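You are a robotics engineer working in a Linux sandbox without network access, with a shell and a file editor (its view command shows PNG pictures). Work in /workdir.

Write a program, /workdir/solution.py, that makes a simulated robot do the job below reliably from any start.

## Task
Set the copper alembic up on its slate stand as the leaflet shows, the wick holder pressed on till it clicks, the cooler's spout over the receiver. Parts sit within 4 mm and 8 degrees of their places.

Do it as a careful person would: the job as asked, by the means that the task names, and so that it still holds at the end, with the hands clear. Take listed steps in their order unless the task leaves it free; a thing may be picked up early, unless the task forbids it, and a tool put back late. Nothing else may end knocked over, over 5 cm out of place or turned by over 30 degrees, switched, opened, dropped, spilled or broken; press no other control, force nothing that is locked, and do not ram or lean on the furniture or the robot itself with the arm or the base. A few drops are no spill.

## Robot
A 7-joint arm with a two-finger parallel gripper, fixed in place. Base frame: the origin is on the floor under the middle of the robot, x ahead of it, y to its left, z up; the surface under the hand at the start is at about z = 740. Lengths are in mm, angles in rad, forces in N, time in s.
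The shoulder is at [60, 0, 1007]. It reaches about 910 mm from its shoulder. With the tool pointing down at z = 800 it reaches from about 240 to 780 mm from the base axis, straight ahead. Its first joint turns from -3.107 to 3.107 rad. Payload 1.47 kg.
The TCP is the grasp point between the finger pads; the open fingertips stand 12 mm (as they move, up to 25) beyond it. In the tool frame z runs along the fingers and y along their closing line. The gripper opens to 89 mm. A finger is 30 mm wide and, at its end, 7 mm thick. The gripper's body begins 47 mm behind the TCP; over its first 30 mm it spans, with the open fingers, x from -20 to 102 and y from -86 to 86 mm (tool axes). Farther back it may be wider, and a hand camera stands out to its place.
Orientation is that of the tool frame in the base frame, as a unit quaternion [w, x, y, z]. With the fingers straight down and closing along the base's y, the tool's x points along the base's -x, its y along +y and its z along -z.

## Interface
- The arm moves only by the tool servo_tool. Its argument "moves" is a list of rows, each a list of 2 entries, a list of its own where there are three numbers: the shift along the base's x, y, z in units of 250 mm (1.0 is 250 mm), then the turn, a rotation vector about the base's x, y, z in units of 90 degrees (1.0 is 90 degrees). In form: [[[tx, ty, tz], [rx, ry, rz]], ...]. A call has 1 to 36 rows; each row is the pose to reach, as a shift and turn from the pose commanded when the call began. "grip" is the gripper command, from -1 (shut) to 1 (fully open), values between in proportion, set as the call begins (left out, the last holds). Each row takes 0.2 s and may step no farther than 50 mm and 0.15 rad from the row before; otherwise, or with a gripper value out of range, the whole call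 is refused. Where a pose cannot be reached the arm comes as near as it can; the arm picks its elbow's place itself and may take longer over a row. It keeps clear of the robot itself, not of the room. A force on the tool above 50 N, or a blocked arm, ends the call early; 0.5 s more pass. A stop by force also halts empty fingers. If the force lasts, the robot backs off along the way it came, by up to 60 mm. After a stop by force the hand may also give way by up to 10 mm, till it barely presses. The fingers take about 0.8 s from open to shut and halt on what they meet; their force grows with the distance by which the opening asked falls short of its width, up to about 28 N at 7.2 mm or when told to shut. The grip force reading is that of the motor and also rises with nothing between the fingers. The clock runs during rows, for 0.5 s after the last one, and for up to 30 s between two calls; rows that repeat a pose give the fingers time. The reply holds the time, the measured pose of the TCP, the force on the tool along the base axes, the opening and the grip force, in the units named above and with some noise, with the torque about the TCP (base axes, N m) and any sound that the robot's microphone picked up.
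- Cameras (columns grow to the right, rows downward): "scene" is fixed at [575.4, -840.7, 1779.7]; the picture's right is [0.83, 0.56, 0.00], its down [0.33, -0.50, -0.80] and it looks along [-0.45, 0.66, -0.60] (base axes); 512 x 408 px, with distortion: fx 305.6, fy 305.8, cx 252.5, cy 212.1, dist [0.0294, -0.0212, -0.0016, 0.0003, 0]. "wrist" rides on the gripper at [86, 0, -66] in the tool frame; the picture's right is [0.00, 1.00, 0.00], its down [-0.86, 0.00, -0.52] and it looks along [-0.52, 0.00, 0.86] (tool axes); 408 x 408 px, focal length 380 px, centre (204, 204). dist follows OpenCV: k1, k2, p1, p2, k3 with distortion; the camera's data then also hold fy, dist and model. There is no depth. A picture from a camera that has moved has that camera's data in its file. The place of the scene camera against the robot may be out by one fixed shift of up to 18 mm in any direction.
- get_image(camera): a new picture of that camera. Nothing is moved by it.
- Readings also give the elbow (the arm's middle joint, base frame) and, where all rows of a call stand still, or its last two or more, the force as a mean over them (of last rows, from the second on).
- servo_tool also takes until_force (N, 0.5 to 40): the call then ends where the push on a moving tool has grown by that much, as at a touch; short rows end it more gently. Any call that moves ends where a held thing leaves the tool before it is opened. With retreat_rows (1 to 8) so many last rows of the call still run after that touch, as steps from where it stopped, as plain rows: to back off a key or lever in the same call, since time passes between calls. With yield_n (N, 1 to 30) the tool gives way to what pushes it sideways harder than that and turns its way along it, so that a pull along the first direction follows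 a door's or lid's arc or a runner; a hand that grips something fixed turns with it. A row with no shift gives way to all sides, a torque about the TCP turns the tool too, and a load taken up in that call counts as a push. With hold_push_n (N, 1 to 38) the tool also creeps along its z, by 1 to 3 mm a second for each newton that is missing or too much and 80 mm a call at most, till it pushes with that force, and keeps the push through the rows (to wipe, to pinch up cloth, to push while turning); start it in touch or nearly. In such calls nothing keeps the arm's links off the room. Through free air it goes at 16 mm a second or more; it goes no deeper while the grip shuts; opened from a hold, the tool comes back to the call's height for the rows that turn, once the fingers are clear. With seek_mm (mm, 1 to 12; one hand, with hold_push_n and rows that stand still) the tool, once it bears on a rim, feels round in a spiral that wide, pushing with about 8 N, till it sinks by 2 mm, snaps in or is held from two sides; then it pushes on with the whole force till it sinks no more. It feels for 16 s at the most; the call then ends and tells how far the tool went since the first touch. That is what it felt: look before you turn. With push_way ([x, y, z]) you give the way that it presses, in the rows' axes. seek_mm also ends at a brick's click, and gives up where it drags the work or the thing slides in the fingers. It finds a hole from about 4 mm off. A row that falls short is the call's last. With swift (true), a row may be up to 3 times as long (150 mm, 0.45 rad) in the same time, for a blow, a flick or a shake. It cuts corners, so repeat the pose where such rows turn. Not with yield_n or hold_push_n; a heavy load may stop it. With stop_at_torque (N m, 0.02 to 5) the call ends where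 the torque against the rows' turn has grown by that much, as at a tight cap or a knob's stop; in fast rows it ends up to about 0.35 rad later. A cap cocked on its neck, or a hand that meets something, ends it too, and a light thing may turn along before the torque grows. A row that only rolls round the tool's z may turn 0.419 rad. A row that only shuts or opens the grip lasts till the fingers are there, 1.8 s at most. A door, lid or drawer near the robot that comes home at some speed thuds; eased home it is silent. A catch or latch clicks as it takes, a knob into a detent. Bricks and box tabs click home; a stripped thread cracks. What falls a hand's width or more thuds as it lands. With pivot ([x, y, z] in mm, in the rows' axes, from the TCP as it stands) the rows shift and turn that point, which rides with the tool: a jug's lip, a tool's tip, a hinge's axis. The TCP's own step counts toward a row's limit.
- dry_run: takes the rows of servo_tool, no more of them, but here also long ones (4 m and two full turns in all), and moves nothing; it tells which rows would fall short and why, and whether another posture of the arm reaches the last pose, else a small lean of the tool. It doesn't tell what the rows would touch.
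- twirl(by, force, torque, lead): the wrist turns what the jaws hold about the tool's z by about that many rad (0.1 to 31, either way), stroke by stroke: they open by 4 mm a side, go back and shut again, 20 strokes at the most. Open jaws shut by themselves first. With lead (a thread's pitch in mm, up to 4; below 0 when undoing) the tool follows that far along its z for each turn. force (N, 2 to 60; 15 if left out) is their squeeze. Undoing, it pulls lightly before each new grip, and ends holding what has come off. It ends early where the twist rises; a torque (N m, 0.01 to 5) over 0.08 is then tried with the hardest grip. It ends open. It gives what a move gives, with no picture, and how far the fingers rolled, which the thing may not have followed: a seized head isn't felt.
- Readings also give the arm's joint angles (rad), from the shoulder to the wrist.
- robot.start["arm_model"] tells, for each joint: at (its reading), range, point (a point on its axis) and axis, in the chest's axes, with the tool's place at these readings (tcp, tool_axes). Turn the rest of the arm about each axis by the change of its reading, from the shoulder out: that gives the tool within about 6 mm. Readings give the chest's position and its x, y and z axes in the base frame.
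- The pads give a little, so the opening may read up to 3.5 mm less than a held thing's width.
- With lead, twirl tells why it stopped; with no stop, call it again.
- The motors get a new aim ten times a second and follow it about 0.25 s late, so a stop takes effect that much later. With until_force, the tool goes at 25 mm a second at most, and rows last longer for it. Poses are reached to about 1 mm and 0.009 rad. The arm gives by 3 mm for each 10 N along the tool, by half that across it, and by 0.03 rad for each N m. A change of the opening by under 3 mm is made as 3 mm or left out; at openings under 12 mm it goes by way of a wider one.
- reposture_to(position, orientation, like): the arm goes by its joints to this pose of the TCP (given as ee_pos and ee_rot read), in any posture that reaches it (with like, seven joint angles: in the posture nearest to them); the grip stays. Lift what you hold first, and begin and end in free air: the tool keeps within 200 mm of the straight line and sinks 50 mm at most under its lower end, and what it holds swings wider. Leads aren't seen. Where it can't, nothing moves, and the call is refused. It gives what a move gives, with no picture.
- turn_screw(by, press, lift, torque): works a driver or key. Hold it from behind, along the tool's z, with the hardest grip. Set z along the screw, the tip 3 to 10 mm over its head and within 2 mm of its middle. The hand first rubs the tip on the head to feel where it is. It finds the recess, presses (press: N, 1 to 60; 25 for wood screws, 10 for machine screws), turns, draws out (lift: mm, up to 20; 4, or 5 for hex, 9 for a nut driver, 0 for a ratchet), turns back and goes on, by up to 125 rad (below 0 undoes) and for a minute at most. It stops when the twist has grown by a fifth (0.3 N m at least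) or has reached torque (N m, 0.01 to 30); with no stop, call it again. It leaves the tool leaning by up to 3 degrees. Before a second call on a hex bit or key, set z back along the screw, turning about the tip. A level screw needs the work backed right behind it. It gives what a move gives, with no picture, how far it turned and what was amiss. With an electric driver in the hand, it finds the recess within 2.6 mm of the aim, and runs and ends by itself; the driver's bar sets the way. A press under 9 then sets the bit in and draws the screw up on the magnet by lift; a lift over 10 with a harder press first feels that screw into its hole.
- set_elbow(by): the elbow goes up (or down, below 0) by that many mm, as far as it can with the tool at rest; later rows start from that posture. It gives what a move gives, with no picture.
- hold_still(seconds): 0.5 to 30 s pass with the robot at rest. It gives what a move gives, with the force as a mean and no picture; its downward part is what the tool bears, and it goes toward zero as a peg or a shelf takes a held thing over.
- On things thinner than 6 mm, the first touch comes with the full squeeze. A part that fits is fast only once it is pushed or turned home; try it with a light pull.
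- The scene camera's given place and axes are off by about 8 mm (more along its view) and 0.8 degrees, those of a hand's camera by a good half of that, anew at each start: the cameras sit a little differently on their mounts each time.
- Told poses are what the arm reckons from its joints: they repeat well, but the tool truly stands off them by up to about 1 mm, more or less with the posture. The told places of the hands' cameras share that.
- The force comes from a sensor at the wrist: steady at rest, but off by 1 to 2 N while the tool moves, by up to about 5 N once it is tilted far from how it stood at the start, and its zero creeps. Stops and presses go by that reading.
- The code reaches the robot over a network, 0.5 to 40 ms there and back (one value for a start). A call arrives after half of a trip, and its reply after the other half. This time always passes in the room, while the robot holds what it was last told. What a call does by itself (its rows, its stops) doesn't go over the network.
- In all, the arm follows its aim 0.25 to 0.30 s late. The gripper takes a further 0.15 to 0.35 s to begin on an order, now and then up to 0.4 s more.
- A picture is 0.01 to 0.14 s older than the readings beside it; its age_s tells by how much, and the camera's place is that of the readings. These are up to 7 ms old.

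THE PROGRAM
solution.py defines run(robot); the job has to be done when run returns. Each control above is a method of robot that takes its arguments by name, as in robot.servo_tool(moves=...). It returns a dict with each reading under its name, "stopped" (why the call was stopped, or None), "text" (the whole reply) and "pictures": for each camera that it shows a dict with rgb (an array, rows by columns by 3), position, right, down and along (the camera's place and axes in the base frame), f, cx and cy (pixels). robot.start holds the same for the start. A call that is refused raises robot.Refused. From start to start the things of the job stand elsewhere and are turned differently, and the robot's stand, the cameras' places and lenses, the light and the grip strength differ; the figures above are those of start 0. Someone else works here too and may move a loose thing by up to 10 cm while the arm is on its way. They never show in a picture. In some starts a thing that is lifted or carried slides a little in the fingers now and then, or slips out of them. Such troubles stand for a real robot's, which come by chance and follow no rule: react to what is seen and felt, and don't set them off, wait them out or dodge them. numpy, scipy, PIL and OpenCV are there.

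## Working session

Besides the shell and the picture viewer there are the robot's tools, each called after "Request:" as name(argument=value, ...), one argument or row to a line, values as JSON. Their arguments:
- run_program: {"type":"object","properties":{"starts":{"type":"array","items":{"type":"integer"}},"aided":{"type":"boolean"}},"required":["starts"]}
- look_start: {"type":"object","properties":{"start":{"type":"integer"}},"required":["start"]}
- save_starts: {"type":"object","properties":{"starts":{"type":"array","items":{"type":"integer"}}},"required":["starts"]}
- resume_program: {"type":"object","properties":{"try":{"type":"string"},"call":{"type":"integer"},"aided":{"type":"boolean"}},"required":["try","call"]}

Start 0 reads:
clock: 0.0
ee_pos: [239.7, 382.6, 999.3]
ee_rot: [0.0, -0.001, 1.0, 0.0]
wrist_force: [0.0, 0.0, 0.0]
moment: [0.0, 0.0, 0.0]
opening: 88.8
grasp_force: 0.0
joint angles: [1.124, -0.176, 0.007, 2.138, 0.002, 1.18, -2.012]
elbow: [60.0, 0.1, 1305.2]
chest position: [-0.1, 0.0, 1007.0]
chest axes: [[1.0, 0.0004, 0.0], [-0.0004, 1.0, 0.0], [0.0, 0.0, 1.0]]
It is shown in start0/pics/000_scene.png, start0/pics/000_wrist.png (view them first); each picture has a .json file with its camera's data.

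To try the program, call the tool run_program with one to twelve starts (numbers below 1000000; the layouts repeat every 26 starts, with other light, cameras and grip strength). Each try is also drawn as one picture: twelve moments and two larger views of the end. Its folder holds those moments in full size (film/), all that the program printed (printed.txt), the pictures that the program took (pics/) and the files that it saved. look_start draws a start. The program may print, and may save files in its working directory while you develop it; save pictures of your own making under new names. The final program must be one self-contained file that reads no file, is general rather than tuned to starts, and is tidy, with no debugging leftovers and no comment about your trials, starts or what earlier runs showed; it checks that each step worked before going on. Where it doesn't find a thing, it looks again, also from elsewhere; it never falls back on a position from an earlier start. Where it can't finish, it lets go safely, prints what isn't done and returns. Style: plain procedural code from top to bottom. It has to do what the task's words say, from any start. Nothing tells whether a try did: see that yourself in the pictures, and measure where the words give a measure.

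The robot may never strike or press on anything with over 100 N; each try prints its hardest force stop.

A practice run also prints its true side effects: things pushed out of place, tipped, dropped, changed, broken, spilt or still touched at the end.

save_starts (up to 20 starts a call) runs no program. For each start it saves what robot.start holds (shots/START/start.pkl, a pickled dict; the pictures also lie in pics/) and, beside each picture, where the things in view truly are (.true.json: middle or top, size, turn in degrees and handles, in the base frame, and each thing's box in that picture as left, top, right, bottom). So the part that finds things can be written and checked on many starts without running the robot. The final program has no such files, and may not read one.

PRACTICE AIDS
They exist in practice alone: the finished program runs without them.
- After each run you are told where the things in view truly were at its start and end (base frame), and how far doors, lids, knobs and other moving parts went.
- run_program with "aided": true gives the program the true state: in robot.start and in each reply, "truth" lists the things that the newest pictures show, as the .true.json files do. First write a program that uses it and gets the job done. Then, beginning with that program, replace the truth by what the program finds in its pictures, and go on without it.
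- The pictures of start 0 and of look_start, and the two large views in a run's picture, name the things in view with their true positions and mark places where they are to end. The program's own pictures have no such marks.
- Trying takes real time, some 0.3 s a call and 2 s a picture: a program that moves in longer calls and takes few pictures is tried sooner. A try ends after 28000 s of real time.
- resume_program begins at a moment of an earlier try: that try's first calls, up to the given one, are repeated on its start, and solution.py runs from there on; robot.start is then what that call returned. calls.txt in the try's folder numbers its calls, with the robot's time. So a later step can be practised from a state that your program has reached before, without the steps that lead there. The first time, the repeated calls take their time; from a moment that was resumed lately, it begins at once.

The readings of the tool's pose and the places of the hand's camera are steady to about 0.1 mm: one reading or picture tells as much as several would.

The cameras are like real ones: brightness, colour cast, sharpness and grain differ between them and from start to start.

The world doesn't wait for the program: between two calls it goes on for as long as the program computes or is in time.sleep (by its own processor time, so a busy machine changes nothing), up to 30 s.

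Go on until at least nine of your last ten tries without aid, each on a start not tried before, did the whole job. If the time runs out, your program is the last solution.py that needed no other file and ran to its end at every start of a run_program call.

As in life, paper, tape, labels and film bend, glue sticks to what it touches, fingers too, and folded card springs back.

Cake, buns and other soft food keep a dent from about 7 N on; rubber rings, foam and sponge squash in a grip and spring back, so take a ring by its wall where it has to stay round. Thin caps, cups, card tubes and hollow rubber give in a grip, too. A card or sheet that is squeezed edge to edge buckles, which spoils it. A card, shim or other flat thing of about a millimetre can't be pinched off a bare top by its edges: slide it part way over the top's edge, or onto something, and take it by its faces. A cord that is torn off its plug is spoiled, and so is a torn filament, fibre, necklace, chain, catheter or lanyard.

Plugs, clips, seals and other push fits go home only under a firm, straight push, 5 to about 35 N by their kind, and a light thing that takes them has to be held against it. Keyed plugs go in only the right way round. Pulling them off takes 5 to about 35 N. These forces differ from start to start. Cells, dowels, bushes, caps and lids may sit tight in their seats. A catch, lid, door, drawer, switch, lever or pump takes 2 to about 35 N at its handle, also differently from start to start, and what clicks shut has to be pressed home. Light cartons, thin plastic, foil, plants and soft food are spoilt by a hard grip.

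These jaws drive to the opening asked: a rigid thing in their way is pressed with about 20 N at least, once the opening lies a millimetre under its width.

```bash
cd /workdir; ls -laR . | head -50; cat start0/pics/*.json; nproc; free -g; python3 -V
```

```text
.:
total 16
drwxr-xr-x  4 agent agent 4096 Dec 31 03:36 .
drwxr-xr-x 22 root  root  4096 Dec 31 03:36 ..
drwxr-xr-x  2 agent agent 4096 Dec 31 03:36 pics
drwxr-xr-x  3 agent agent 4096 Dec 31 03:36 start0

./pics:
total 8
drwxr-xr-x 2 agent agent 4096 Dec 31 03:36 .
drwxr-xr-x 4 agent agent 4096 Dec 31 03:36 ..

./start0:
total 12
drwxr-xr-x 3 agent agent 4096 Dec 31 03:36 .
drwxr-xr-x 4 agent agent 4096 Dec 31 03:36 ..
drwxr-xr-x 2 agent agent 4096 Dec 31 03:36 pics

./start0/pics:
total 684
drwxr-xr-x 2 agent agent   4096 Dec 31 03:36 .
drwxr-xr-x 3 agent agent   4096 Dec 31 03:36 ..
-rw-r--r-- 1 agent agent    273 Jan  1  1970 000_scene.json
-rw-r--r-- 1 agent agent 384033 Jan  1  1970 000_scene.png
-rw-r--r-- 1 agent agent    193 Jan  1  1970 000_wrist.json
-rw-r--r-- 1 agent agent 298001 Jan  1  1970 000_wrist.png
{"position": [575.4, -840.7, 1779.7], "right": [0.8301, 0.5576, 0.0], "down": [0.334, -0.4972, -0.8008], "along": [-0.4465, 0.6647, -0.599], "f": 305.6, "cx": 252.5, "cy": 212.1, "fy": 305.8, "dist": [0.0294, -0.0212, -0.0016, 0.0003, 0], "model": "radial", "age_s": 0.032}{"position": [152.9, 381.3, 1065.5], "right": [-0.0018, 1.0, 0.0014], "down": [0.8552, 0.0008, 0.5183], "along": [0.5183, 0.0022, -0.8552], "f": 380.3, "cx": 204.0, "cy": 204.0, "age_s": 0.055}2
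               total        used        free      shared  buff/cache   available
Mem:               3           0           3           0           0           3
Swap:              0           0           0
Python 3.13.15
```

View /workdir/start0/pics/000_scene.png

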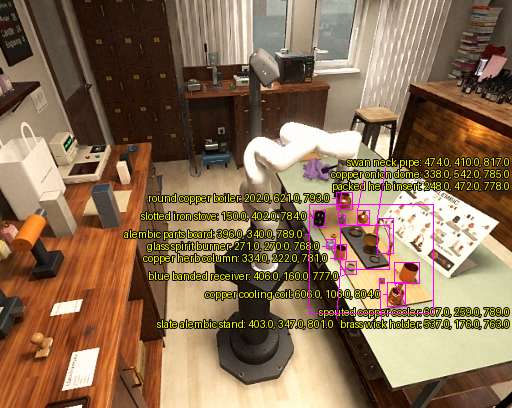

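View /workdir/start0/pics/000_wrist.png

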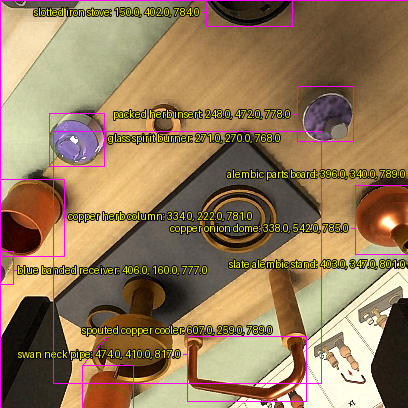

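Request:
save_starts(
  starts=[0,1,2,3,4,5,6,7,8,9,10,11,12],
)

```text
shots/0: start.pkl, pics/000_scene.true.json, pics/000_wrist.true.json
shots/1: start.pkl, pics/000_scene.true.json, pics/000_wrist.true.json
shots/2: start.pkl, pics/000_scene.true.json, pics/000_wrist.true.json
shots/3: start.pkl, pics/000_scene.true.json, pics/000_wrist.true.json
shots/4: start.pkl, pics/000_scene.true.json, pics/000_wrist.true.json
shots/5: start.pkl, pics/000_scene.true.json, pics/000_wrist.true.json
shots/6: start.pkl, pics/000_scene.true.json, pics/000_wrist.true.json
shots/7: start.pkl, pics/000_scene.true.json, pics/000_wrist.true.json
shots/8: start.pkl, pics/000_scene.true.json, pics/000_wrist.true.json
shots/9: start.pkl, pics/000_scene.true.json, pics/000_wrist.true.json
shots/10: start.pkl, pics/000_scene.true.json, pics/000_wrist.true.json
shots/11: start.pkl, pics/000_scene.true.json, pics/000_wrist.true.json
shots/12: start.pkl, pics/000_scene.true.json, pics/000_wrist.true.json
```

Request:
look_start(
  start=1,
)

```text
clock: 0.0
ee_pos: [437.7, -33.9, 1106.7]
ee_rot: [0.0, 0.0, 1.0, 0.0]
wrist_force: [0.0, 0.0, 0.0]
moment: [0.0, 0.0, 0.0]
opening: 88.8
grasp_force: 0.1
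joint angles: [-1.567, -0.813, 0.923, 1.922, 0.628, 1.747, 2.438]
elbow: [100.9, 190.8, 1231.1]
chest position: [-0.1, 0.0, 1007.0]
chest axes: [[1.0, 0.0004, 0.0], [-0.0004, 1.0, 0.0], [0.0, 0.0, 1.0]]
pictures: runs/002_start1/pics/000_scene.png, runs/002_start1/pics/000_wrist.png
```

```bash
cd /workdir; ls -R shots/0 runs; cat shots/0/pics/000_scene.true.json; echo; cat shots/0/pics/000_wrist.true.json; python3 -c "
import pickle
d=pickle.load(open('shots/0/start.pkl','rb'))
for k,v in d.items():
    if k=='pictures':
        for kk,vv in v.items(): print(kk,{a:(b if a!='rgb' else b.shape) for a,b in vv.items()})
    else: print(k,v)
"; pip list 2>/dev/null
```

```text
runs:
002_start1

runs/002_start1:
pics

runs/002_start1/pics:
000_scene.json
000_scene.png
000_wrist.json
000_wrist.png

shots/0:
pics
start.pkl

shots/0/pics:
000_scene.json
000_scene.png
000_scene.true.json
000_wrist.json
000_wrist.png
000_wrist.true.json
{"time_s": 0.0, "things": [{"name": "glass spirit burner", "centre": [271.0, 270.0, 768.0], "size": [40.0, 40.0, 32.0], "yaw": -122.0, "tilt": 0, "foot_top_z": [752.0, 784.0], "box": [326, 239, 335, 248]}, {"name": "slotted iron stove", "centre": [150.0, 402.0, 784.0], "size": [56.0, 56.0, 64.0], "yaw": -57.0, "tilt": 0, "foot_top_z": [752.0, 816.0], "box": [313, 210, 325, 227]}, {"name": "round copper boiler", "centre": [202.0, 621.0, 793.0], "size": [86.0, 86.0, 82.0], "yaw": -102.0, "tilt": 0, "foot_top_z": [752.0, 834.0], "box": [336, 192, 352, 209]}, {"name": "copper herb column", "centre": [334.0, 222.0, 781.0], "size": [50.0, 50.0, 58.0], "yaw": 41.0, "tilt": 0, "foot_top_z": [752.0, 810.0], "box": [334, 244, 346, 259]}, {"name": "packed herb insert", "centre": [248.0, 472.0, 778.0], "size": [38.0, 38.0, 52.0], "yaw": -10.0, "tilt": 0, "foot_top_z":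 [752.0, 804.0], "box": [338, 215, 345, 224]}, {"name": "copper onion dome", "centre": [338.0, 542.0, 785.0], "size": [57.0, 56.0, 66.0], "yaw": -136.0, "tilt": 0, "foot_top_z": [752.0, 818.0], "box": [357, 210, 369, 224]}, {"name": "blue banded receiver", "centre": [406.0, 160.0, 777.0], "size": [36.0, 36.0, 50.0], "yaw": -46.0, "tilt": 0, "foot_top_z": [752.0, 802.0], "box": [345, 261, 356, 274]}, {"name": "spouted copper cooler", "centre": [607.0, 259.0, 789.0], "size": [88.0, 58.0, 74.0], "yaw": 160.0, "tilt": 0, "foot_top_z": [752.0, 826.0], "box": [394, 262, 419, 283]}, {"name": "copper cooling coil", "centre": [606.0, 106.0, 804.0], "size": [50.0, 50.0, 104.0], "yaw": 87.0, "tilt": 0, "foot_top_z": [752.0, 856.0], "box": [387, 282, 405, 306]}, {"name": "swan neck pipe", "centre": [474.0, 410.0, 817.0], "size": [144.0, 14.0, 124.0], "yaw": -45.0, "tilt": 0, "foot_top_z": [755.0, 879.0], "box": [377, 218, 393, 253]}, {"name": "brass wick holder", "centre": [537.0, 176.0, 763.0], "size": [22.0, 22.0, 23.0], "yaw": 96.0, "tilt": 0, "foot_top_z": [752.0, 775.0], "box": [379, 278, 384, 283]}, {"name": "slate alembic stand", "centre": [403.0, 347.0, 801.0], "size": [280.0, 110.0, 99.0], "yaw": -45.0, "tilt": 0, "foot_top_z": [752.0, 851.0], "box": [340, 225, 389, 269]}, {"name": "alembic parts board", "centre": [396.0, 340.0, 789.0], "size": [680.0, 280.0, 98.0], "yaw": -45.0, "tilt": 0, "foot_top_z": [740.0, 838.0], "box": [309, 204, 433, 313]}]}
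{"time_s": 0.0, "things": [{"name": "glass spirit burner", "centre": [271.0, 270.0, 768.0], "size": [40.0, 40.0, 32.0], "yaw": -122.0, "tilt": 0, "foot_top_z": [752.0, 784.0], "box": [49, 113, 104, 166]}, {"name": "slotted iron stove", "centre": [150.0, 402.0, 784.0], "size": [56.0, 56.0, 64.0], "yaw": -57.0, "tilt": 0, "foot_top_z": [752.0, 816.0], "box": [206, 0, 292, 26]}, {"name": "round copper boiler", "centre": [202.0, 621.0, 793.0], "size": [86.0, 86.0, 82.0], "yaw": -102.0, "tilt": 0, "foot_top_z": [752.0, 834.0]}, {"name": "copper herb column", "centre": [334.0, 222.0, 781.0], "size": [50.0, 50.0, 58.0], "yaw": 41.0, "tilt": 0, "foot_top_z": [752.0, 810.0], "box": [0, 179, 64, 256]}, {"name": "packed herb insert", "centre": [248.0, 472.0, 778.0], "size": [38.0, 38.0, 52.0], "yaw": -10.0, "tilt": 0, "foot_top_z": [752.0, 804.0], "box": [297, 86, 353, 141]}, {"name": "copper onion dome", "centre": [338.0, 542.0, 785.0], "size": [57.0, 56.0, 66.0], "yaw": -136.0, "tilt": 0, "foot_top_z": [752.0, 818.0], "box": [355, 185, 408, 254]}, {"name": "blue banded receiver", "centre": [406.0, 160.0, 777.0], "size": [36.0, 36.0, 50.0], "yaw": -46.0, "tilt": 0, "foot_top_z": [752.0, 802.0], "box": [0, 251, 13, 284]}, {"name": "spouted copper cooler", "centre": [607.0, 259.0, 789.0], "size": [88.0, 58.0, 74.0], "yaw": 160.0, "tilt": 0, "foot_top_z": [752.0, 826.0], "box": [82, 365, 133, 408]}, {"name": "copper cooling coil", "centre": [606.0, 106.0, 804.0], "size": [50.0, 50.0, 104.0], "yaw": 87.0, "tilt": 0, "foot_top_z": [752.0, 856.0]}, {"name": "swan neck pipe", "centre": [474.0, 410.0, 817.0], "size": [144.0, 14.0, 124.0], "yaw": -45.0, "tilt": 0, "foot_top_z": [755.0, 879.0], "box": [187, 336, 306, 401]}, {"name": "brass wick holder", "centre": [537.0, 176.0, 763.0], "size":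 [22.0, 22.0, 23.0], "yaw": 96.0, "tilt": 0, "foot_top_z": [752.0, 775.0]}, {"name": "slate alembic stand", "centre": [403.0, 347.0, 801.0], "size": [280.0, 110.0, 99.0], "yaw": -45.0, "tilt": 0, "foot_top_z": [752.0, 851.0], "box": [53, 131, 321, 383]}, {"name": "alembic parts board", "centre": [396.0, 340.0, 789.0], "size": [680.0, 280.0, 98.0], "yaw": -45.0, "tilt": 0, "foot_top_z": [740.0, 838.0], "box": [0, 0, 408, 408]}]}stopped None
text clock: 0.0
ee_pos: [239.7, 382.6, 999.3]
ee_rot: [0.0, -0.001, 1.0, 0.0]
wrist_force: [0.0, 0.0, 0.0]
moment: [0.0, 0.0, 0.0]
opening: 88.8
grasp_force: 0.0
joint angles: [1.124, -0.176, 0.007, 2.138, 0.002, 1.18, -2.012]
elbow: [60.0, 0.1, 1305.2]
chest position: [-0.1, 0.0, 1007.0]
chest axes: [[1.0, 0.0004, 0.0], [-0.0004, 1.0, 0.0], [0.0, 0.0, 1.0]]
clock 0.0
ee_pos [239.7, 382.6, 999.3]
ee_rot [0.0, -0.001, 1.0, 0.0]
wrist_force [0.0, 0.0, 0.0]
moment [0.0, 0.0, 0.0]
opening 88.8
grasp_force 0.0
joint angles [1.124, -0.176, 0.007, 2.138, 0.002, 1.18, -2.012]
elbow [60.0, 0.1, 1305.2]
chest position [-0.1, 0.0, 1007.0]
chest axes [[1.0, 0.0004, 0.0], [-0.0004, 1.0, 0.0], [0.0, 0.0, 1.0]]
scene {'position': array([ 575.4, -840.7, 1779.7]), 'right': array([0.8301, 0.5576, 0.    ]), 'down': array([ 0.334 , -0.4972, -0.8008]), 'along': array([-0.4465,  0.6647, -0.599 ]), 'f': 305.6, 'cx': 252.5, 'cy': 212.1, 'fy': 305.8, 'dist': array([ 0.0294, -0.0212, -0.0016,  0.0003,  0.    ]), 'model': 'radial', 'age_s': 0.032, 'rgb': (408, 512, 3)}
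wrist {'position': array([ 152.9,  381.3, 1065.5]), 'right': array([-0.0018,  1.    ,  0.0014]), 'down': array([8.552e-01, 8.000e-04, 5.183e-01]), 'along': array([ 0.5183,  0.0022, -0.8552]), 'f': 380.3, 'cx': 204.0, 'cy': 204.0, 'age_s': 0.055, 'rgb': (408, 408, 3)}
arm_model {'at': [1.12382, -0.17663, 0.00681, 2.1375, 0.00122, 1.18019, -2.01202], 'range': [[-3.05433, 3.05433], [-2.02458, 2.05949], [-3.05433, 3.05433], [-0.05236, 3.15905], [-3.05433, 3.05433], [-1.65806, 3.10669], [-3.05433, 3.05433]], 'point': [[60.0, 0.0, 0.0], [60.0, 0.0, 0.0], [37.8, -46.4, 288.4], [59.8, 0.4, 297.7], [207.4, 313.5, 239.1], [207.4, 313.5, 239.1], [239.8, 382.3, 142.1]], 'axis': [[0.0, 0.0, 1.0], [-0.9018, 0.4322, 0.0], [-0.0759, -0.1584, 0.9845], [-0.9046, 0.4262, -0.0012], [0.3946, 0.8365, -0.3803], [-0.9045, 0.4266, -0.0001], [0.0003, 0.0003, -1.0]], 'slides': [False, False, False, False, False, False, False], 'tcp': [239.9, 382.4, -7.7], 'tool_axes': [[-1.0, -0.0006, -0.0003], [-0.0006, 1.0, 0.0003], [0.0003, 0.0003, -1.0]]}
```

View /workdir/runs/002_start1/pics/000_scene.png

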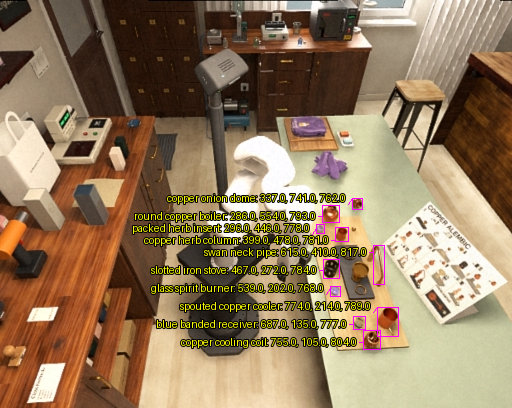

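View /workdir/runs/002_start1/pics/000_wrist.png

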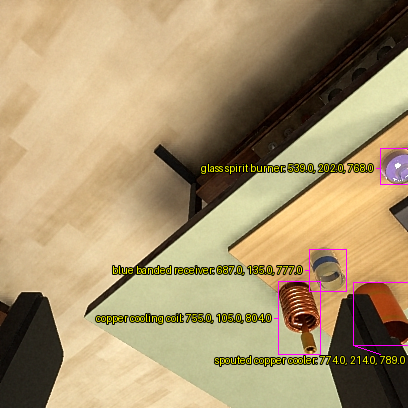

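Request:
save_starts(
  starts=[13,14,15,16,17,18,19,20,21,22,23,24,25],
)

```text
shots/13: start.pkl, pics/000_scene.true.json, pics/000_wrist.true.json
shots/14: start.pkl, pics/000_scene.true.json, pics/000_wrist.true.json
shots/15: start.pkl, pics/000_scene.true.json, pics/000_wrist.true.json
shots/16: start.pkl, pics/000_scene.true.json, pics/000_wrist.true.json
shots/17: start.pkl, pics/000_scene.true.json, pics/000_wrist.true.json
shots/18: start.pkl, pics/000_scene.true.json, pics/000_wrist.true.json
shots/19: start.pkl, pics/000_scene.true.json, pics/000_wrist.true.json
shots/20: start.pkl, pics/000_scene.true.json, pics/000_wrist.true.json
shots/21: start.pkl, pics/000_scene.true.json, pics/000_wrist.true.json
shots/22: start.pkl, pics/000_scene.true.json, pics/000_wrist.true.json
shots/23: start.pkl, pics/000_scene.true.json, pics/000_wrist.true.json
shots/24: start.pkl, pics/000_scene.true.json, pics/000_wrist.true.json
shots/25: start.pkl, pics/000_scene.true.json, pics/000_wrist.true.json
```

```bash
cd /workdir; cat > tab.py <<'E'
import json,pickle,numpy as np
for s in range(26):
    d=pickle.load(open(f'shots/{s}/start.pkl','rb'))
    T={}
    for c in ('scene','wrist'):
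        for t in json.load(open(f'shots/{s}/pics/000_{c}.true.json'))['things']: T[t['name']]=t
    print('==',s,d['ee_pos'],d['ee_rot'],d['scene']['position'] if 'scene' in d else d['pictures']['scene']['position'], d['chest position'])
    for n,t in T.items():
        print('   %-24s'%n,t['centre'],t['size'],t['yaw'],t['tilt'],t['foot_top_z'],{k:v for k,v in t.items() if k not in('name','centre','size','yaw','tilt','foot_top_z','box')} or '')
E
python3 tab.py | head -200
```

```text
== 0 [239.7, 382.6, 999.3] [0.0, -0.001, 1.0, 0.0] [ 575.4 -840.7 1779.7] [-0.1, 0.0, 1007.0]
   glass spirit burner      [271.0, 270.0, 768.0] [40.0, 40.0, 32.0] -122.0 0 [752.0, 784.0] 
   slotted iron stove       [150.0, 402.0, 784.0] [56.0, 56.0, 64.0] -57.0 0 [752.0, 816.0] 
   round copper boiler      [202.0, 621.0, 793.0] [86.0, 86.0, 82.0] -102.0 0 [752.0, 834.0] 
   copper herb column       [334.0, 222.0, 781.0] [50.0, 50.0, 58.0] 41.0 0 [752.0, 810.0] 
   packed herb insert       [248.0, 472.0, 778.0] [38.0, 38.0, 52.0] -10.0 0 [752.0, 804.0] 
   copper onion dome        [338.0, 542.0, 785.0] [57.0, 56.0, 66.0] -136.0 0 [752.0, 818.0] 
   blue banded receiver     [406.0, 160.0, 777.0] [36.0, 36.0, 50.0] -46.0 0 [752.0, 802.0] 
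   spouted copper cooler    [607.0, 259.0, 789.0] [88.0, 58.0, 74.0] 160.0 0 [752.0, 826.0] 
   copper cooling coil      [606.0, 106.0, 804.0] [50.0, 50.0, 104.0] 87.0 0 [752.0, 856.0] 
   swan neck pipe           [474.0, 410.0, 817.0] [144.0, 14.0, 124.0] -45.0 0 [755.0, 879.0] 
   brass wick holder        [537.0, 176.0, 763.0] [22.0, 22.0, 23.0] 96.0 0 [752.0, 775.0] 
   slate alembic stand      [403.0, 347.0, 801.0] [280.0, 110.0, 99.0] -45.0 0 [752.0, 851.0] 
   alembic parts board      [396.0, 340.0, 789.0] [680.0, 280.0, 98.0] -45.0 0 [740.0, 838.0] 
== 1 [437.7, -33.9, 1106.7] [0.0, 0.0, 1.0, 0.0] [ 749.7 -564.7 2012.1] [-0.1, 0.0, 1007.0]
   glass spirit burner      [539.0, 202.0, 768.0] [40.0, 40.0, 32.0] 60.0 0 [752.0, 784.0] 
   slotted iron stove       [467.0, 272.0, 784.0] [56.0, 56.0, 64.0] 21.0 0 [752.0, 816.0] 
   round copper boiler      [286.0, 554.0, 793.0] [86.0, 86.0, 82.0] 133.0 0 [752.0, 834.0] 
   copper herb column       [399.0, 478.0, 781.0] [50.0, 50.0, 58.0] -45.0 0 [752.0, 810.0] 
   packed herb insert       [296.0, 446.0, 778.0] [38.0, 38.0, 52.0] 55.0 0 [752.0, 804.0] 
   copper onion dome        [337.0, 741.0, 762.0] [57.0, 56.0, 66.0] -130.0 119 [722.0, 803.0] 
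   blue banded receiver     [687.0, 135.0, 777.0] [36.0, 36.0, 50.0] 158.0 0 [752.0, 802.0] 
   spouted copper cooler    [774.0, 214.0, 789.0] [88.0, 58.0, 74.0] -32.0 0 [752.0, 826.0] 
   copper cooling coil      [755.0, 105.0, 804.0] [50.0, 50.0, 104.0] -133.0 0 [752.0, 856.0] 
   swan neck pipe           [615.0, 410.0, 817.0] [144.0, 14.0, 124.0] -45.0 0 [755.0, 879.0] 
== 2 [369.7, 129.1, 1078.3] [-0.001, 0.001, 1.0, 0.001] [-1237.8   804.6  1959.1] [0.1, -0.1, 1007.3]
   glass spirit burner      [278.0, 340.0, 768.0] [40.0, 40.0, 32.0] 150.0 0 [752.0, 784.0] 
   slotted iron stove       [226.0, 446.0, 784.0] [56.0, 56.0, 64.0] -45.0 0 [752.0, 816.0] 
   round copper boiler      [172.0, 534.0, 793.0] [86.0, 86.0, 82.0] -144.0 0 [752.0, 834.0] 
   copper herb column       [340.0, 565.0, 781.0] [50.0, 50.0, 58.0] 114.0 0 [752.0, 810.0] 
   packed herb insert       [428.0, 601.0, 771.0] [38.0, 38.0, 52.0] -102.0 35 [735.0, 808.0] 
   copper onion dome        [276.0, 667.0, 785.0] [57.0, 56.0, 66.0] -145.0 0 [752.0, 818.0] 
   blue banded receiver     [720.0, 362.0, 758.0] [36.0, 36.0, 50.0] -44.0 91 [734.0, 781.0] 
   spouted copper cooler    [420.0, 212.0, 789.0] [88.0, 58.0, 74.0] 28.0 0 [752.0, 826.0] 
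   copper cooling coil      [611.0, 101.0, 804.0] [50.0, 50.0, 104.0] -59.0 0 [752.0, 856.0] 
   swan neck pipe           [509.0, 446.0, 817.0] [144.0, 14.0, 124.0] -45.0 0 [755.0, 879.0] 
   brass wick holder        [571.0, 224.0, 763.0] [22.0, 22.0, 23.0] 153.0 0 [752.0, 775.0] 
   slate alembic stand      [438.0, 382.0, 801.0] [280.0, 110.0, 99.0] -45.0 0 [752.0, 851.0] 
   alembic parts board      [431.0, 375.0, 789.0] [680.0, 280.0, 98.0] -45.0 0 [740.0, 838.0] 
== 3 [351.4, 196.9, 1098.3] [0.0, 0.0, 1.0, 0.0] [ 747.6 -601.  1973.3] [-0.1, -0.0, 1006.9]
   glass spirit burner      [483.0, 183.0, 768.0] [40.0, 40.0, 32.0] -4.0 0 [752.0, 784.0] 
   slotted iron stove       [368.0, 453.0, 784.0] [56.0, 56.0, 64.0] -44.0 0 [752.0, 816.0] 
   round copper boiler      [267.0, 482.0, 793.0] [86.0, 86.0, 82.0] -45.0 0 [752.0, 834.0] 
   copper herb column       [189.0, 392.0, 774.0] [50.0, 50.0, 58.0] 162.0 31 [732.0, 817.0] 
   packed herb insert       [456.0, 516.0, 778.0] [38.0, 38.0, 52.0] 13.0 0 [752.0, 804.0] 
   copper onion dome        [396.0, 602.0, 785.0] [57.0, 56.0, 66.0] -93.0 0 [752.0, 818.0] 
   blue banded receiver     [667.0, 190.0, 777.0] [36.0, 36.0, 50.0] 11.0 0 [752.0, 802.0] 
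   spouted copper cooler    [401.0, 244.0, 789.0] [88.0, 58.0, 74.0] 53.0 0 [752.0, 826.0] 
   copper cooling coil      [651.0, 19.0, 804.0] [50.0, 50.0, 104.0] -128.0 0 [752.0, 856.0] 
   swan neck pipe           [580.0, 375.0, 817.0] [144.0, 14.0, 124.0] -45.0 0 [755.0, 879.0] 
   slate alembic stand      [509.0, 311.0, 801.0] [280.0, 110.0, 99.0] -45.0 0 [752.0, 851.0] 
   alembic parts board      [502.0, 304.0, 789.0] [680.0, 280.0, 98.0] -45.0 0 [740.0, 838.0] 
== 4 [471.9, 250.2, 1082.7] [0.0, 0.0, 1.0, -0.001] [ 773.7 -782.8 1783.7] [-0.2, -0.1, 1007.0]
   glass spirit burner      [219.0, 325.0, 768.0] [40.0, 40.0, 32.0] 158.0 0 [752.0, 784.0] 
   slotted iron stove       [285.0, 491.0, 784.0] [56.0, 56.0, 64.0] -76.0 0 [752.0, 816.0] 
   round copper boiler      [163.0, 423.0, 793.0] [86.0, 86.0, 82.0] -90.0 0 [752.0, 834.0] 
   copper herb column       [328.0, 407.0, 781.0] [50.0, 50.0, 58.0] -45.0 0 [752.0, 810.0] 
   packed herb insert       [385.0, 470.0, 778.0] [38.0, 38.0, 52.0] -45.0 0 [752.0, 804.0] 
   copper onion dome        [237.0, 664.0, 762.0] [57.0, 56.0, 66.0] 46.0 119 [722.0, 803.0] 
   blue banded receiver     [614.0, -51.0, 777.0] [36.0, 36.0, 50.0] -110.0 0 [752.0, 802.0] 
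   spouted copper cooler    [722.0, 187.0, 789.0] [88.0, 58.0, 74.0] 99.0 0 [752.0, 826.0] 
   copper cooling coil      [666.0, 82.0, 804.0] [50.0, 50.0, 104.0] -112.0 0 [752.0, 856.0] 
   swan neck pipe           [544.0, 339.0, 817.0] [144.0, 14.0, 124.0] -45.0 0 [755.0, 879.0] 
   brass wick holder        [435.0, 442.0, 763.0] [22.0, 22.0, 23.0] -137.0 0 [752.0, 775.0] 
   slate alembic stand      [474.0, 276.0, 801.0] [280.0, 110.0, 99.0] -45.0 0 [752.0, 851.0] 
   alembic parts board      [467.0, 269.0, 789.0] [680.0, 280.0, 98.0] -45.0 0 [740.0, 838.0] 
   alembic leaflet          [725.0, 523.0, 873.0] [420.0, 193.0, 265.0] -47.0 0 [740.0, 1005.0] 
== 5 [78.4, 500.7, 1064.9] [0.0, -0.001, 1.0, 0.0] [ 174.5 -976.6 1860.1] [-0.0, -0.0, 1006.8]
   glass spirit burner      [549.0, 367.0, 768.0] [40.0, 40.0, 32.0] -158.0 0 [752.0, 784.0] 
   slotted iron stove       [333.0, 583.0, 784.0] [56.0, 56.0, 64.0] -36.0 0 [752.0, 816.0] 
   round copper boiler      [85.0, 561.0, 793.0] [86.0, 86.0, 82.0] -95.0 0 [752.0, 834.0] 
   copper herb column       [286.0, 724.0, 764.0] [50.0, 50.0, 58.0] -39.0 92 [734.0, 794.0] 
   packed herb insert       [319.0, 247.0, 778.0] [38.0, 38.0, 52.0] -179.0 0 [752.0, 804.0] 
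   copper onion dome        [186.0, 635.0, 785.0] [57.0, 56.0, 66.0] -91.0 0 [752.0, 818.0] 
   blue banded receiver     [381.0, 161.0, 777.0] [36.0, 36.0, 50.0] -50.0 0 [752.0, 802.0] 
   spouted copper cooler    [584.0, 272.0, 789.0] [88.0, 58.0, 74.0] -45.0 0 [752.0, 826.0] 
   copper cooling coil      [605.0, 152.0, 804.0] [50.0, 50.0, 104.0] 147.0 0 [752.0, 856.0] 
   swan neck pipe           [438.0, 446.0, 817.0] [144.0, 14.0, 124.0] -45.0 0 [755.0, 879.0] 
   brass wick holder        [396.0, 534.0, 763.0] [22.0, 22.0, 23.0] -119.0 0 [752.0, 775.0] 
   slate alembic stand      [368.0, 382.0, 801.0] [280.0, 110.0, 99.0] -45.0 0 [752.0, 851.0] 
   alembic parts board      [360.0, 375.0, 789.0] [680.0, 280.0, 98.0] -45.0 0 [740.0, 838.0] 
== 6 [375.4, -6.1, 1092.1] [-0.001, -0.001, 1.0, -0.002] [ 758.7 -723.1 1880.1] [-0.1, 0.1, 1007.1]
   glass spirit burner      [365.0, 260.0, 768.0] [40.0, 40.0, 32.0] 179.0 0 [752.0, 784.0] 
   slotted iron stove       [261.0, 410.0, 784.0] [56.0, 56.0, 64.0] -45.0 0 [752.0, 816.0] 
   round copper boiler      [186.0, 530.0, 793.0] [86.0, 86.0, 82.0] -82.0 0 [752.0, 834.0] 
   copper herb column       [415.0, 578.0, 781.0] [50.0, 50.0, 58.0] 11.0 0 [752.0, 810.0] 
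   packed herb insert       [260.0, 296.0, 759.0] [38.0, 38.0, 52.0] -44.0 90 [736.0, 781.0] 
   copper onion dome        [338.0, 636.0, 785.0] [57.0, 56.0, 66.0] -31.0 0 [752.0, 818.0] 
   blue banded receiver     [460.0, 212.0, 777.0] [36.0, 36.0, 50.0] -103.0 0 [752.0, 802.0] 
   spouted copper cooler    [553.0, 101.0, 789.0] [88.0, 58.0, 74.0] 87.0 0 [752.0, 826.0] 
   copper cooling coil      [717.0, -14.0, 764.0] [50.0, 50.0, 104.0] 40.0 91 [731.0, 797.0] 
   swan neck pipe           [544.0, 410.0, 817.0] [144.0, 14.0, 124.0] -45.0 0 [755.0, 879.0] 
== 7 [452.2, 96.5, 999.8] [0.0, -0.001, 1.0, 0.0] [  440.5 -1172.7  1862.4] [0.1, -0.1, 1007.0]
   glass spirit burner      [425.0, 96.0, 763.0] [40.0, 40.0, 32.0] 144.0 32 [737.0, 789.0] 
   slotted iron stove       [297.0, 304.0, 784.0] [56.0, 56.0, 64.0] -45.0 0 [752.0, 816.0] 
   round copper boiler      [238.0, 449.0, 793.0] [86.0, 86.0, 82.0] 137.0 0 [752.0, 834.0] 
   copper herb column       [475.0, 504.0, 771.0] [50.0, 50.0, 58.0] 86.0 59 [726.0, 815.0] 
   packed herb insert       [337.0, 473.0, 778.0] [38.0, 38.0, 52.0] 83.0 0 [752.0, 804.0] 
   copper onion dome        [539.0, 484.0, 763.0] [57.0, 56.0, 66.0] -70.0 118 [714.0, 812.0] 
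   blue banded receiver     [701.0, 220.0, 777.0] [36.0, 36.0, 50.0] -119.0 0 [752.0, 802.0] 
   spouted copper cooler    [587.0, -33.0, 789.0] [88.0, 58.0, 74.0] -140.0 0 [752.0, 826.0] 
   copper cooling coil      [778.0, -98.0, 764.0] [50.0, 50.0, 104.0] 134.0 91 [738.0, 790.0] 
   swan neck pipe           [580.0, 304.0, 817.0] [144.0, 14.0, 124.0] -45.0 0 [755.0, 879.0] 
   slate alembic stand      [509.0, 241.0, 801.0] [280.0, 110.0, 99.0] -45.0 0 [752.0, 851.0] 
   alembic parts board      [502.0, 234.0, 789.0] [680.0, 280.0, 98.0] -45.0 0 [740.0, 838.0] 
== 8 [377.5, 141.8, 1090.1] [0.0, -0.001, 1.0, 0.001] [  682.4 -1001.1  1452.9] [-0.1, -0.0, 1006.9]
   glass spirit burner      [354.0, 298.0, 768.0] [40.0, 40.0, 32.0] -107.0 0 [752.0, 784.0] 
   slotted iron stove       [172.0, 448.0, 784.0] [56.0, 56.0, 64.0] 169.0 0 [752.0, 816.0] 
   round copper boiler      [139.0, 596.0, 793.0] [86.0, 86.0, 82.0] 70.0 0 [752.0, 834.0] 
   copper herb column       [249.0, 533.0, 781.0] [50.0, 50.0, 58.0] -33.0 0 [752.0, 810.0] 
   packed herb insert       [375.0, 608.0, 778.0] [38.0, 38.0, 52.0] 168.0 0 [752.0, 804.0] 
   copper onion dome        [307.0, 654.0, 785.0] [57.0, 56.0, 66.0] -142.0 0 [752.0, 818.0] 
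   blue banded receiver     [496.0, 188.0, 777.0] [36.0, 36.0, 50.0] 67.0 0 [752.0, 802.0] 
   spouted copper cooler    [657.0, 300.0, 789.0] [88.0, 58.0, 74.0] -50.0 0 [752.0, 826.0] 
   copper cooling coil      [642.0, 84.0, 764.0] [50.0, 50.0, 104.0] -141.0 91 [728.0, 800.0] 
   swan neck pipe           [474.0, 481.0, 817.0] [144.0, 14.0, 124.0] -45.0 0 [755.0, 879.0] 
   slate alembic stand      [403.0, 417.0, 801.0] [280.0, 110.0, 99.0] -45.0 0 [752.0, 851.0] 
   alembic parts board      [396.0, 410.0, 789.0] [680.0, 280.0, 98.0] -45.0 0 [740.0, 838.0] 
== 9 [455.1, 83.5, 1006.5] [-0.001, 0.0, 1.0, 0.0] [ 932.3 -382.1 1932.3] [0.1, -0.1, 1007.0]
   glass spirit burner      [439.0, 243.0, 768.0] [40.0, 40.0, 32.0] 75.0 0 [752.0, 784.0] 
   slotted iron stove       [333.0, 373.0, 784.0] [56.0, 56.0, 64.0] 110.0 0 [752.0, 816.0] 
   round copper boiler      [398.0, 552.0, 793.0] [86.0, 86.0, 82.0] -71.0 0 [752.0, 834.0] 
   copper herb column       [541.0, 203.0, 781.0] [50.0, 50.0, 58.0] 83.0 0 [752.0, 810.0] 
   packed herb insert       [579.0, 490.0, 778.0] [38.0, 38.0, 52.0] -155.0 0 [752.0, 804.0] 
   copper onion dome        [254.0, 428.0, 785.0] [57.0, 56.0, 66.0] -58.0 0 [752.0, 818.0] 
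   blue banded receiver     [672.0, 85.0, 777.0] [36.0, 36.0, 50.0] -145.0 0 [752.0, 802.0] 
   spouted copper cooler    [816.0, 209.0, 789.0] [88.0, 58.0, 74.0] -110.0 0 [752.0, 826.0] 
   copper cooling coil      [767.0, 87.0, 804.0] [50.0, 50.0, 104.0] -135.0 0 [752.0, 856.0] 
   swan neck pipe           [650.0, 375.0, 817.0] [144.0, 14.0, 124.0] -45.0 0 [755.0, 879.0] 
   brass wick holder        [427.0, 439.0, 763.0] [22.0, 22.0, 23.0] -180.0 0 [752.0, 775.0] 
   slate alembic stand      [580.0, 311.0, 801.0] [280.0, 110.0, 99.0] -45.0 0 [752.0, 851.0] 
   alembic parts board      [573.0, 304.0, 789.0] [680.0, 280.0, 98.0] -45.0 0 [740.0, 838.0] 
== 10 [402.2, 351.4, 1039.5] [0.0, 0.0, 1.0, 0.0] [  387.9 -1290.9  2083.6] [-0.1, 0.1, 1006.8]
   glass spirit burner      [344.0, 291.0, 768.0] [40.0, 40.0, 32.0] 133.0 0 [752.0, 784.0] 
   slotted iron stove       [262.0, 410.0, 784.0] [56.0, 56.0, 64.0] -45.0 0 [752.0, 816.0] 
   round copper boiler      [257.0, 561.0, 793.0] [86.0, 86.0, 82.0] -104.0 0 [752.0, 834.0] 
   copper herb column       [143.0, 435.0, 774.0] [50.0, 50.0, 58.0] -102.0 26 [733.0, 815.0] 
   packed herb insert       [484.0, 513.0, 778.0] [38.0, 38.0, 52.0] 168.0 0 [752.0, 804.0] 
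   copper onion dome        [237.0, 749.0, 763.0] [57.0, 56.0, 66.0] -155.0 118 [714.0, 811.0] 
   blue banded receiver     [382.0, 246.0, 777.0] [36.0, 36.0, 50.0] -138.0 0 [752.0, 802.0] 
   spouted copper cooler    [698.0, 254.0, 789.0] [88.0, 58.0, 74.0] -54.0 0 [752.0, 826.0] 
   copper cooling coil      [657.0, 12.0, 792.0] [50.0, 50.0, 104.0] -164.0 0 [740.0, 844.0] 
   swan neck pipe           [544.0, 410.0, 817.0] [144.0, 14.0, 124.0] -45.0 0 [755.0, 879.0] 
   slate alembic stand      [474.0, 346.0, 801.0] [280.0, 110.0, 99.0] -45.0 0 [752.0, 851.0] 
   alembic parts board      [467.0, 339.0, 789.0] [680.0, 280.0, 98.0] -45.0 0 [740.0, 838.0] 
   alembic leaflet          [651.0, 622.0, 873.0] [420.0, 193.0, 265.0] -38.0 0 [740.0, 1005.0] 
== 11 [448.8, 112.2, 1020.1] [0.0, 0.0, 1.0, 0.001] [-1464.4   829.1  2128.5] [-0.1, -0.1, 1007.1]
   glass spirit burner      [463.0, 197.0, 763.0] [40.0, 40.0, 32.0] 21.0 28 [737.0, 790.0] 
   slotted iron stove       [332.0, 410.0, 784.0] [56.0, 56.0, 64.0] -45.0 0 [752.0, 816.0] 
   round copper boiler      [232.0, 467.0, 793.0] [86.0, 86.0, 82.0] -65.0 0 [752.0, 834.0] 
   copper herb column       [322.0, 562.0, 781.0] [50.0, 50.0, 58.0] 42.0 0 [752.0, 810.0] 
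   packed herb insert       [512.0, 508.0, 778.0] [38.0, 38.0, 52.0] -128.0 0 [752.0, 804.0] 
   copper onion dome        [384.0, 599.0, 785.0] [57.0, 56.0, 66.0] -45.0 0 [752.0, 818.0] 
   blue banded receiver     [610.0, 114.0, 777.0] [36.0, 36.0, 50.0] -28.0 0 [752.0, 802.0] 
   spouted copper cooler    [667.0, 16.0, 789.0] [88.0, 58.0, 74.0] -128.0 0 [752.0, 826.0] 
   copper cooling coil      [745.0, 149.0, 804.0] [50.0, 50.0, 104.0] 133.0 0 [752.0, 856.0] 
   swan neck pipe           [615.0, 410.0, 817.0] [144.0, 14.0, 124.0] -45.0 0 [755.0, 879.0] 
   slate alembic stand      [544.0, 347.0, 801.0] [280.0, 110.0, 99.0] -45.0 0 [752.0, 851.0] 
   alembic parts board      [537.0, 340.0, 789.0] [680.0, 280.0, 98.0] -45.0 0 [740.0, 838.0] 
== 12 [457.7, 274.9, 1025.1] [0.0, 0.001, 1.0, 0.0] [  547.6 -1148.2  1167.1] [-0.2, 0.0, 1007.1]
   glass spirit burner      [575.0, 213.0, 768.0] [40.0, 40.0, 32.0] -85.0 0 [752.0, 784.0] 
   slotted iron stove       [255.0, 470.0, 784.0] [56.0, 56.0, 64.0] -124.0 0 [752.0, 816.0] 
   round copper boiler      [197.0, 553.0, 793.0] [86.0, 86.0, 82.0] -45.0 0 [752.0, 834.0] 
   copper herb column       [369.0, 246.0, 781.0] [50.0, 50.0, 58.0] 149.0 0 [752.0, 810.0] 
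   packed herb insert       [110.0, 530.0, 778.0] [38.0, 38.0, 52.0] -139.0 0 [752.0, 804.0] 
   copper onion dome        [334.0, 659.0, 785.0] [57.0, 56.0, 66.0] -36.0 0 [752.0, 818.0] 
   blue banded receiver     [448.0, 91.0, 757.0] [36.0, 36.0, 50.0] 45.0 92 [739.0, 776.0] 
   spouted copper cooler    [626.0, 265.0, 789.0] [88.0, 58.0, 74.0] -45.0 0 [752.0, 826.0] 
   copper cooling coil      [623.0, 91.0, 804.0] [50.0, 50.0, 104.0] 68.0 0 [752.0, 856.0] 
   swan neck pipe           [509.0, 445.0, 817.0] [144.0, 14.0, 124.0] -45.0 0 [755.0, 879.0] 
   brass wick holder        [417.0, 197.0, 763.0] [22.0, 22.0, 23.0] 169.0 0 [752.0, 775.0] 
   slate alembic stand      [438.0, 382.0, 801.0] [280.0, 110.0, 99.0] -45.0 0 [752.0, 851.0] 
   alembic parts board      [431.0, 375.0, 789.0] [680.0, 280.0, 98.0] -45.0 0 [740.0, 838.0] 
   alembic leaflet          [699.0, 602.0, 873.0] [420.0, 193.0, 265.0] -54.0 0 [740.0, 1005.0] 
== 13 [410.3, 341.5, 1060.5] [0.0, 0.0, 1.0, 0.0] [ 749.  -795.7 1752.2] [-0.1, 0.0, 1007.1]
   glass spirit burner      [386.0, 135.0, 764.0] [40.0, 40.0, 32.0] 26.0 32 [737.0, 790.0] 
   slotted iron stove       [190.0, 349.0, 784.0] [56.0, 56.0, 64.0] 50.0 0 [752.0, 816.0] 
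   round copper boiler      [194.0, 508.0, 793.0] [86.0, 86.0, 82.0] -118.0 0 [752.0, 834.0] 
   copper herb column       [262.0, 429.0, 781.0] [50.0, 50.0, 58.0] -132.0 0 [752.0, 810.0] 
   packed herb insert       [404.0, 525.0, 778.0] [38.0, 38.0, 52.0] 41.0 0 [752.0, 804.0] 
   copper onion dome        [395.0, 765.0, 763.0] [57.0, 56.0, 66.0] 128.0 120 [722.0, 804.0] 
   blue banded receiver     [301.0, 260.0, 777.0] [36.0, 36.0, 50.0] -60.0 0 [752.0, 802.0] 
   spouted copper cooler    [614.0, 175.0, 789.0] [88.0, 58.0, 74.0] 164.0 0 [752.0, 826.0] 
   copper cooling coil      [684.0, 110.0, 804.0] [50.0, 50.0, 104.0] 49.0 0 [752.0, 856.0] 
   swan neck pipe           [509.0, 375.0, 817.0] [144.0, 14.0, 124.0] -45.0 0 [755.0, 879.0] 
   brass wick holder        [267.0, 315.0, 763.0] [22.0, 22.0, 23.0] -31.0 0 [752.0, 775.0] 
   slate alembic stand      [438.0, 311.0, 801.0] [280.0, 110.0, 99.0] -45.0 0 [752.0, 851.0] 
   alembic parts board      [431.0, 304.0, 789.0] [680.0, 280.0, 98.0] -45.0 0 [740.0, 838.0] 
   alembic leaflet          [612.0, 579.0, 873.0] [420.0, 193.0, 265.0] -42.0 0 [740.0, 1005.0] 
== 14 [427.7, 6.2, 1106.5] [0.001, 0.0, 1.0, -0.001] [ 1056.1 -1190.2  1282. ] [-0.0, 0.1, 1006.8]
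   glass spirit burner      [566.0, 165.0, 768.0] [40.0, 40.0, 32.0] 91.0 0 [752.0, 784.0] 
   slotted iron stove       [193.0, 459.0, 784.0] [56.0, 56.0, 64.0] -101.0 0 [752.0, 816.0] 
   round copper boiler      [104.0, 645.0, 780.0] [86.0, 86.0, 82.0] -85.0 106 [718.0, 841.0] 
   copper herb column       [384.0, 265.0, 781.0] [50.0, 50.0, 58.0] -38.0 0 [752.0, 810.0] 
   copper onion dome        [255.0, 664.0, 785.0] [57.0, 56.0, 66.0] 18.0 0 [752.0, 818.0] 
   blue banded receiver     [552.0, 74.0, 777.0] [36.0, 36.0, 50.0] 31.0 0 [752.0, 802.0] 
   spouted copper cooler    [458.0, 198.0, 789.0] [88.0, 58.0, 74.0] 56.0 0 [752.0, 826.0] 
   copper cooling coil      [651.0, 64.0, 792.0] [50.0, 50.0, 104.0] -108.0 0 [740.0, 844.0] 
   swan neck pipe           [509.0, 446.0, 817.0] [144.0, 14.0, 124.0] -45.0 0 [755.0, 879.0] 
   brass wick holder        [254.0, 530.0, 763.0] [22.0, 22.0, 23.0] 164.0 0 [752.0, 775.0] 
```

```bash
cd /workdir; cat > tab.py <<'E'
import json,pickle,numpy as np
def load(s):
    d=pickle.load(open(f'shots/{s}/start.pkl','rb'))
    T={}
    for c in ('scene','wrist'):
        for t in json.load(open(f'shots/{s}/pics/000_{c}.true.json'))['things']: T[t['name']]=t
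    return d,T
if __name__=='__main__':
  for s in range(26):
    d,T=load(s)
    p=T.get('swan neck pipe')
    print('==',s,d['ee_pos'],'cam',d['pictures']['scene']['position'],'pipe',p and (p['centre'],p['yaw']), 'missing', 11-sum(1 for n in T if 'alembic' not in n))
    print('     ',[(n.split()[-1],[int(x) for x in t['centre']],t['tilt']) for n,t in T.items() if (t['tilt'] or t['foot_top_z'][0]<750) and 'alembic' not in n])
E
python3 tab.py
```

```text
== 0 [239.7, 382.6, 999.3] cam [ 575.4 -840.7 1779.7] pipe ([474.0, 410.0, 817.0], -45.0) missing 0
      []
== 1 [437.7, -33.9, 1106.7] cam [ 749.7 -564.7 2012.1] pipe ([615.0, 410.0, 817.0], -45.0) missing 1
      [('dome', [337, 741, 762], 119)]
== 2 [369.7, 129.1, 1078.3] cam [-1237.8   804.6  1959.1] pipe ([509.0, 446.0, 817.0], -45.0) missing 0
      [('insert', [428, 601, 771], 35), ('receiver', [720, 362, 758], 91)]
== 3 [351.4, 196.9, 1098.3] cam [ 747.6 -601.  1973.3] pipe ([580.0, 375.0, 817.0], -45.0) missing 1
      [('column', [189, 392, 774], 31)]
== 4 [471.9, 250.2, 1082.7] cam [ 773.7 -782.8 1783.7] pipe ([544.0, 339.0, 817.0], -45.0) missing 0
      [('dome', [237, 664, 762], 119)]
== 5 [78.4, 500.7, 1064.9] cam [ 174.5 -976.6 1860.1] pipe ([438.0, 446.0, 817.0], -45.0) missing 0
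      [('column', [286, 724, 764], 92)]
== 6 [375.4, -6.1, 1092.1] cam [ 758.7 -723.1 1880.1] pipe ([544.0, 410.0, 817.0], -45.0) missing 1
      [('insert', [260, 296, 759], 90), ('coil', [717, -14, 764], 91)]
== 7 [452.2, 96.5, 999.8] cam [  440.5 -1172.7  1862.4] pipe ([580.0, 304.0, 817.0], -45.0) missing 1
      [('burner', [425, 96, 763], 32), ('column', [475, 504, 771], 59), ('dome', [539, 484, 763], 118), ('coil', [778, -98, 764], 91)]
== 8 [377.5, 141.8, 1090.1] cam [  682.4 -1001.1  1452.9] pipe ([474.0, 481.0, 817.0], -45.0) missing 1
      [('coil', [642, 84, 764], 91)]
== 9 [455.1, 83.5, 1006.5] cam [ 932.3 -382.1 1932.3] pipe ([650.0, 375.0, 817.0], -45.0) missing 0
      []
== 10 [402.2, 351.4, 1039.5] cam [  387.9 -1290.9  2083.6] pipe ([544.0, 410.0, 817.0], -45.0) missing 1
      [('column', [143, 435, 774], 26), ('dome', [237, 749, 763], 118), ('coil', [657, 12, 792], 0)]
== 11 [448.8, 112.2, 1020.1] cam [-1464.4   829.1  2128.5] pipe ([615.0, 410.0, 817.0], -45.0) missing 1
      [('burner', [463, 197, 763], 28)]
== 12 [457.7, 274.9, 1025.1] cam [  547.6 -1148.2  1167.1] pipe ([509.0, 445.0, 817.0], -45.0) missing 0
      [('receiver', [448, 91, 757], 92)]
== 13 [410.3, 341.5, 1060.5] cam [ 749.  -795.7 1752.2] pipe ([509.0, 375.0, 817.0], -45.0) missing 0
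      [('burner', [386, 135, 764], 32), ('dome', [395, 765, 763], 120)]
== 14 [427.7, 6.2, 1106.5] cam [ 1056.1 -1190.2  1282. ] pipe ([509.0, 446.0, 817.0], -45.0) missing 1
      [('boiler', [104, 645, 780], 106), ('coil', [651, 64, 792], 0)]
== 15 [387.8, 164.7, 1094.1] cam [ 486.7 -929.6 1887.1] pipe ([509.0, 446.0, 817.0], -45.0) missing 1
      [('stove', [205, 381, 780], 21), ('insert', [255, 326, 771], 28), ('coil', [727, 81, 764], 91)]
== 16 [385.2, 187.5, 1094.0] cam [ 1202.6 -1296.3  2130.3] pipe ([544.0, 410.0, 817.0], -45.0) missing 0
      [('stove', [281, 662, 779], 19), ('coil', [727, 70, 796], 15)]
== 17 [229.1, 437.2, 1062.6] cam [ 624.8 -738.5 1959.7] pipe ([544.0, 481.0, 817.0], -45.0) missing 0
      [('coil', [736, 97, 764], 91)]
== 18 [370.1, 384.6, 1080.3] cam [ 705.  -674.5 1818. ] pipe ([509.0, 445.0, 817.0], -45.0) missing 0
      [('burner', [312, 280, 764], 35), ('column', [323, 209, 763], 94), ('coil', [692, 115, 792], 0)]
== 19 [95.3, 438.7, 1086.7] cam [ 479.2 -526.4 2019.7] pipe ([509.0, 516.0, 817.0], -45.0) missing 0
      [('insert', [254, 399, 771], 34)]
== 20 [326.0, 397.8, 1036.1] cam [ 778.9 -834.4 1847.4] pipe ([580.0, 375.0, 817.0], -45.0) missing 0
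      [('boiler', [218, 583, 784], 77), ('coil', [808, 37, 764], 91)]
== 21 [251.4, 356.8, 1085.2] cam [ 728.1 -746.9 1904.6] pipe ([615.0, 340.0, 817.0], -45.0) missing 0
      [('stove', [372, 209, 779], 18), ('insert', [459, 572, 771], 29), ('holder', [642, 399, 751], 90)]
== 22 [386.2, -67.1, 1084.6] cam [-1436.8   933.7  2075.6] pipe ([650.0, 446.0, 817.0], -45.0) missing 1
      [('boiler', [289, 605, 787], 22)]
== 23 [135.7, 433.0, 1012.6] cam [ 604.6 -909.  1867.6] pipe ([650.0, 375.0, 817.0], -45.0) missing 0
      [('burner', [403, 258, 763], 29), ('insert', [488, 613, 771], 31), ('receiver', [658, -51, 757], 92)]
== 24 [399.4, 160.8, 1056.7] cam [ 518.  -921.4 1945.9] pipe ([544.0, 410.0, 817.0], -45.0) missing 0
      [('burner', [517, 76, 764], 35), ('stove', [193, 393, 780], 21), ('boiler', [130, 596, 780], 106), ('insert', [457, 573, 771], 32), ('cooler', [754, 293, 783], 12), ('coil', [762, 26, 764], 91)]
== 25 [375.7, -81.7, 1097.3] cam [  317.3 -1130.5  1738.9] pipe ([580.0, 375.0, 817.0], -45.0) missing 2
      []
```

```bash
cd /workdir; mkdir -p v; cat > mosaic.py <<'E'
import numpy as np,cv2,sys
from tab import load
ims=[]
for s in range(26):
    d,T=load(s)
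    im=d['pictures']['scene']['rgb'][:,:,::-1].copy()
    import json
    bs=np.array([t['box'] for t in json.load(open(f'shots/{s}/pics/000_scene.true.json'))['things'] if 'box' in t and 'leaflet' not in t['name']])
    cx=(bs[:,0].min()+bs[:,2].max())//2; cy=(bs[:,1].min()+bs[:,3].max())//2
    im=cv2.copyMakeBorder(im,100,100,100,100,0)
    c=im[cy+100-80:cy+100+80,cx+100-90:cx+100+90]
    c=cv2.resize(c,None,fx=2,fy=2,interpolation=cv2.INTER_CUBIC)
    cv2.putText(c,str(s),(5,20),0,0.7,(0,255,255),2)
    ims.append(c)
ims+= [np.zeros_like(ims[0])]*4
cv2.imwrite('v/m1.png',np.vstack([np.hstack(ims[i*5:i*5+5]) for i in range(3)]))
cv2.imwrite('v/m2.png',np.vstack([np.hstack(ims[i*5:i*5+5]) for i in range(3,6)]))
E
python3 mosaic.py
```

```text
(no output)
```

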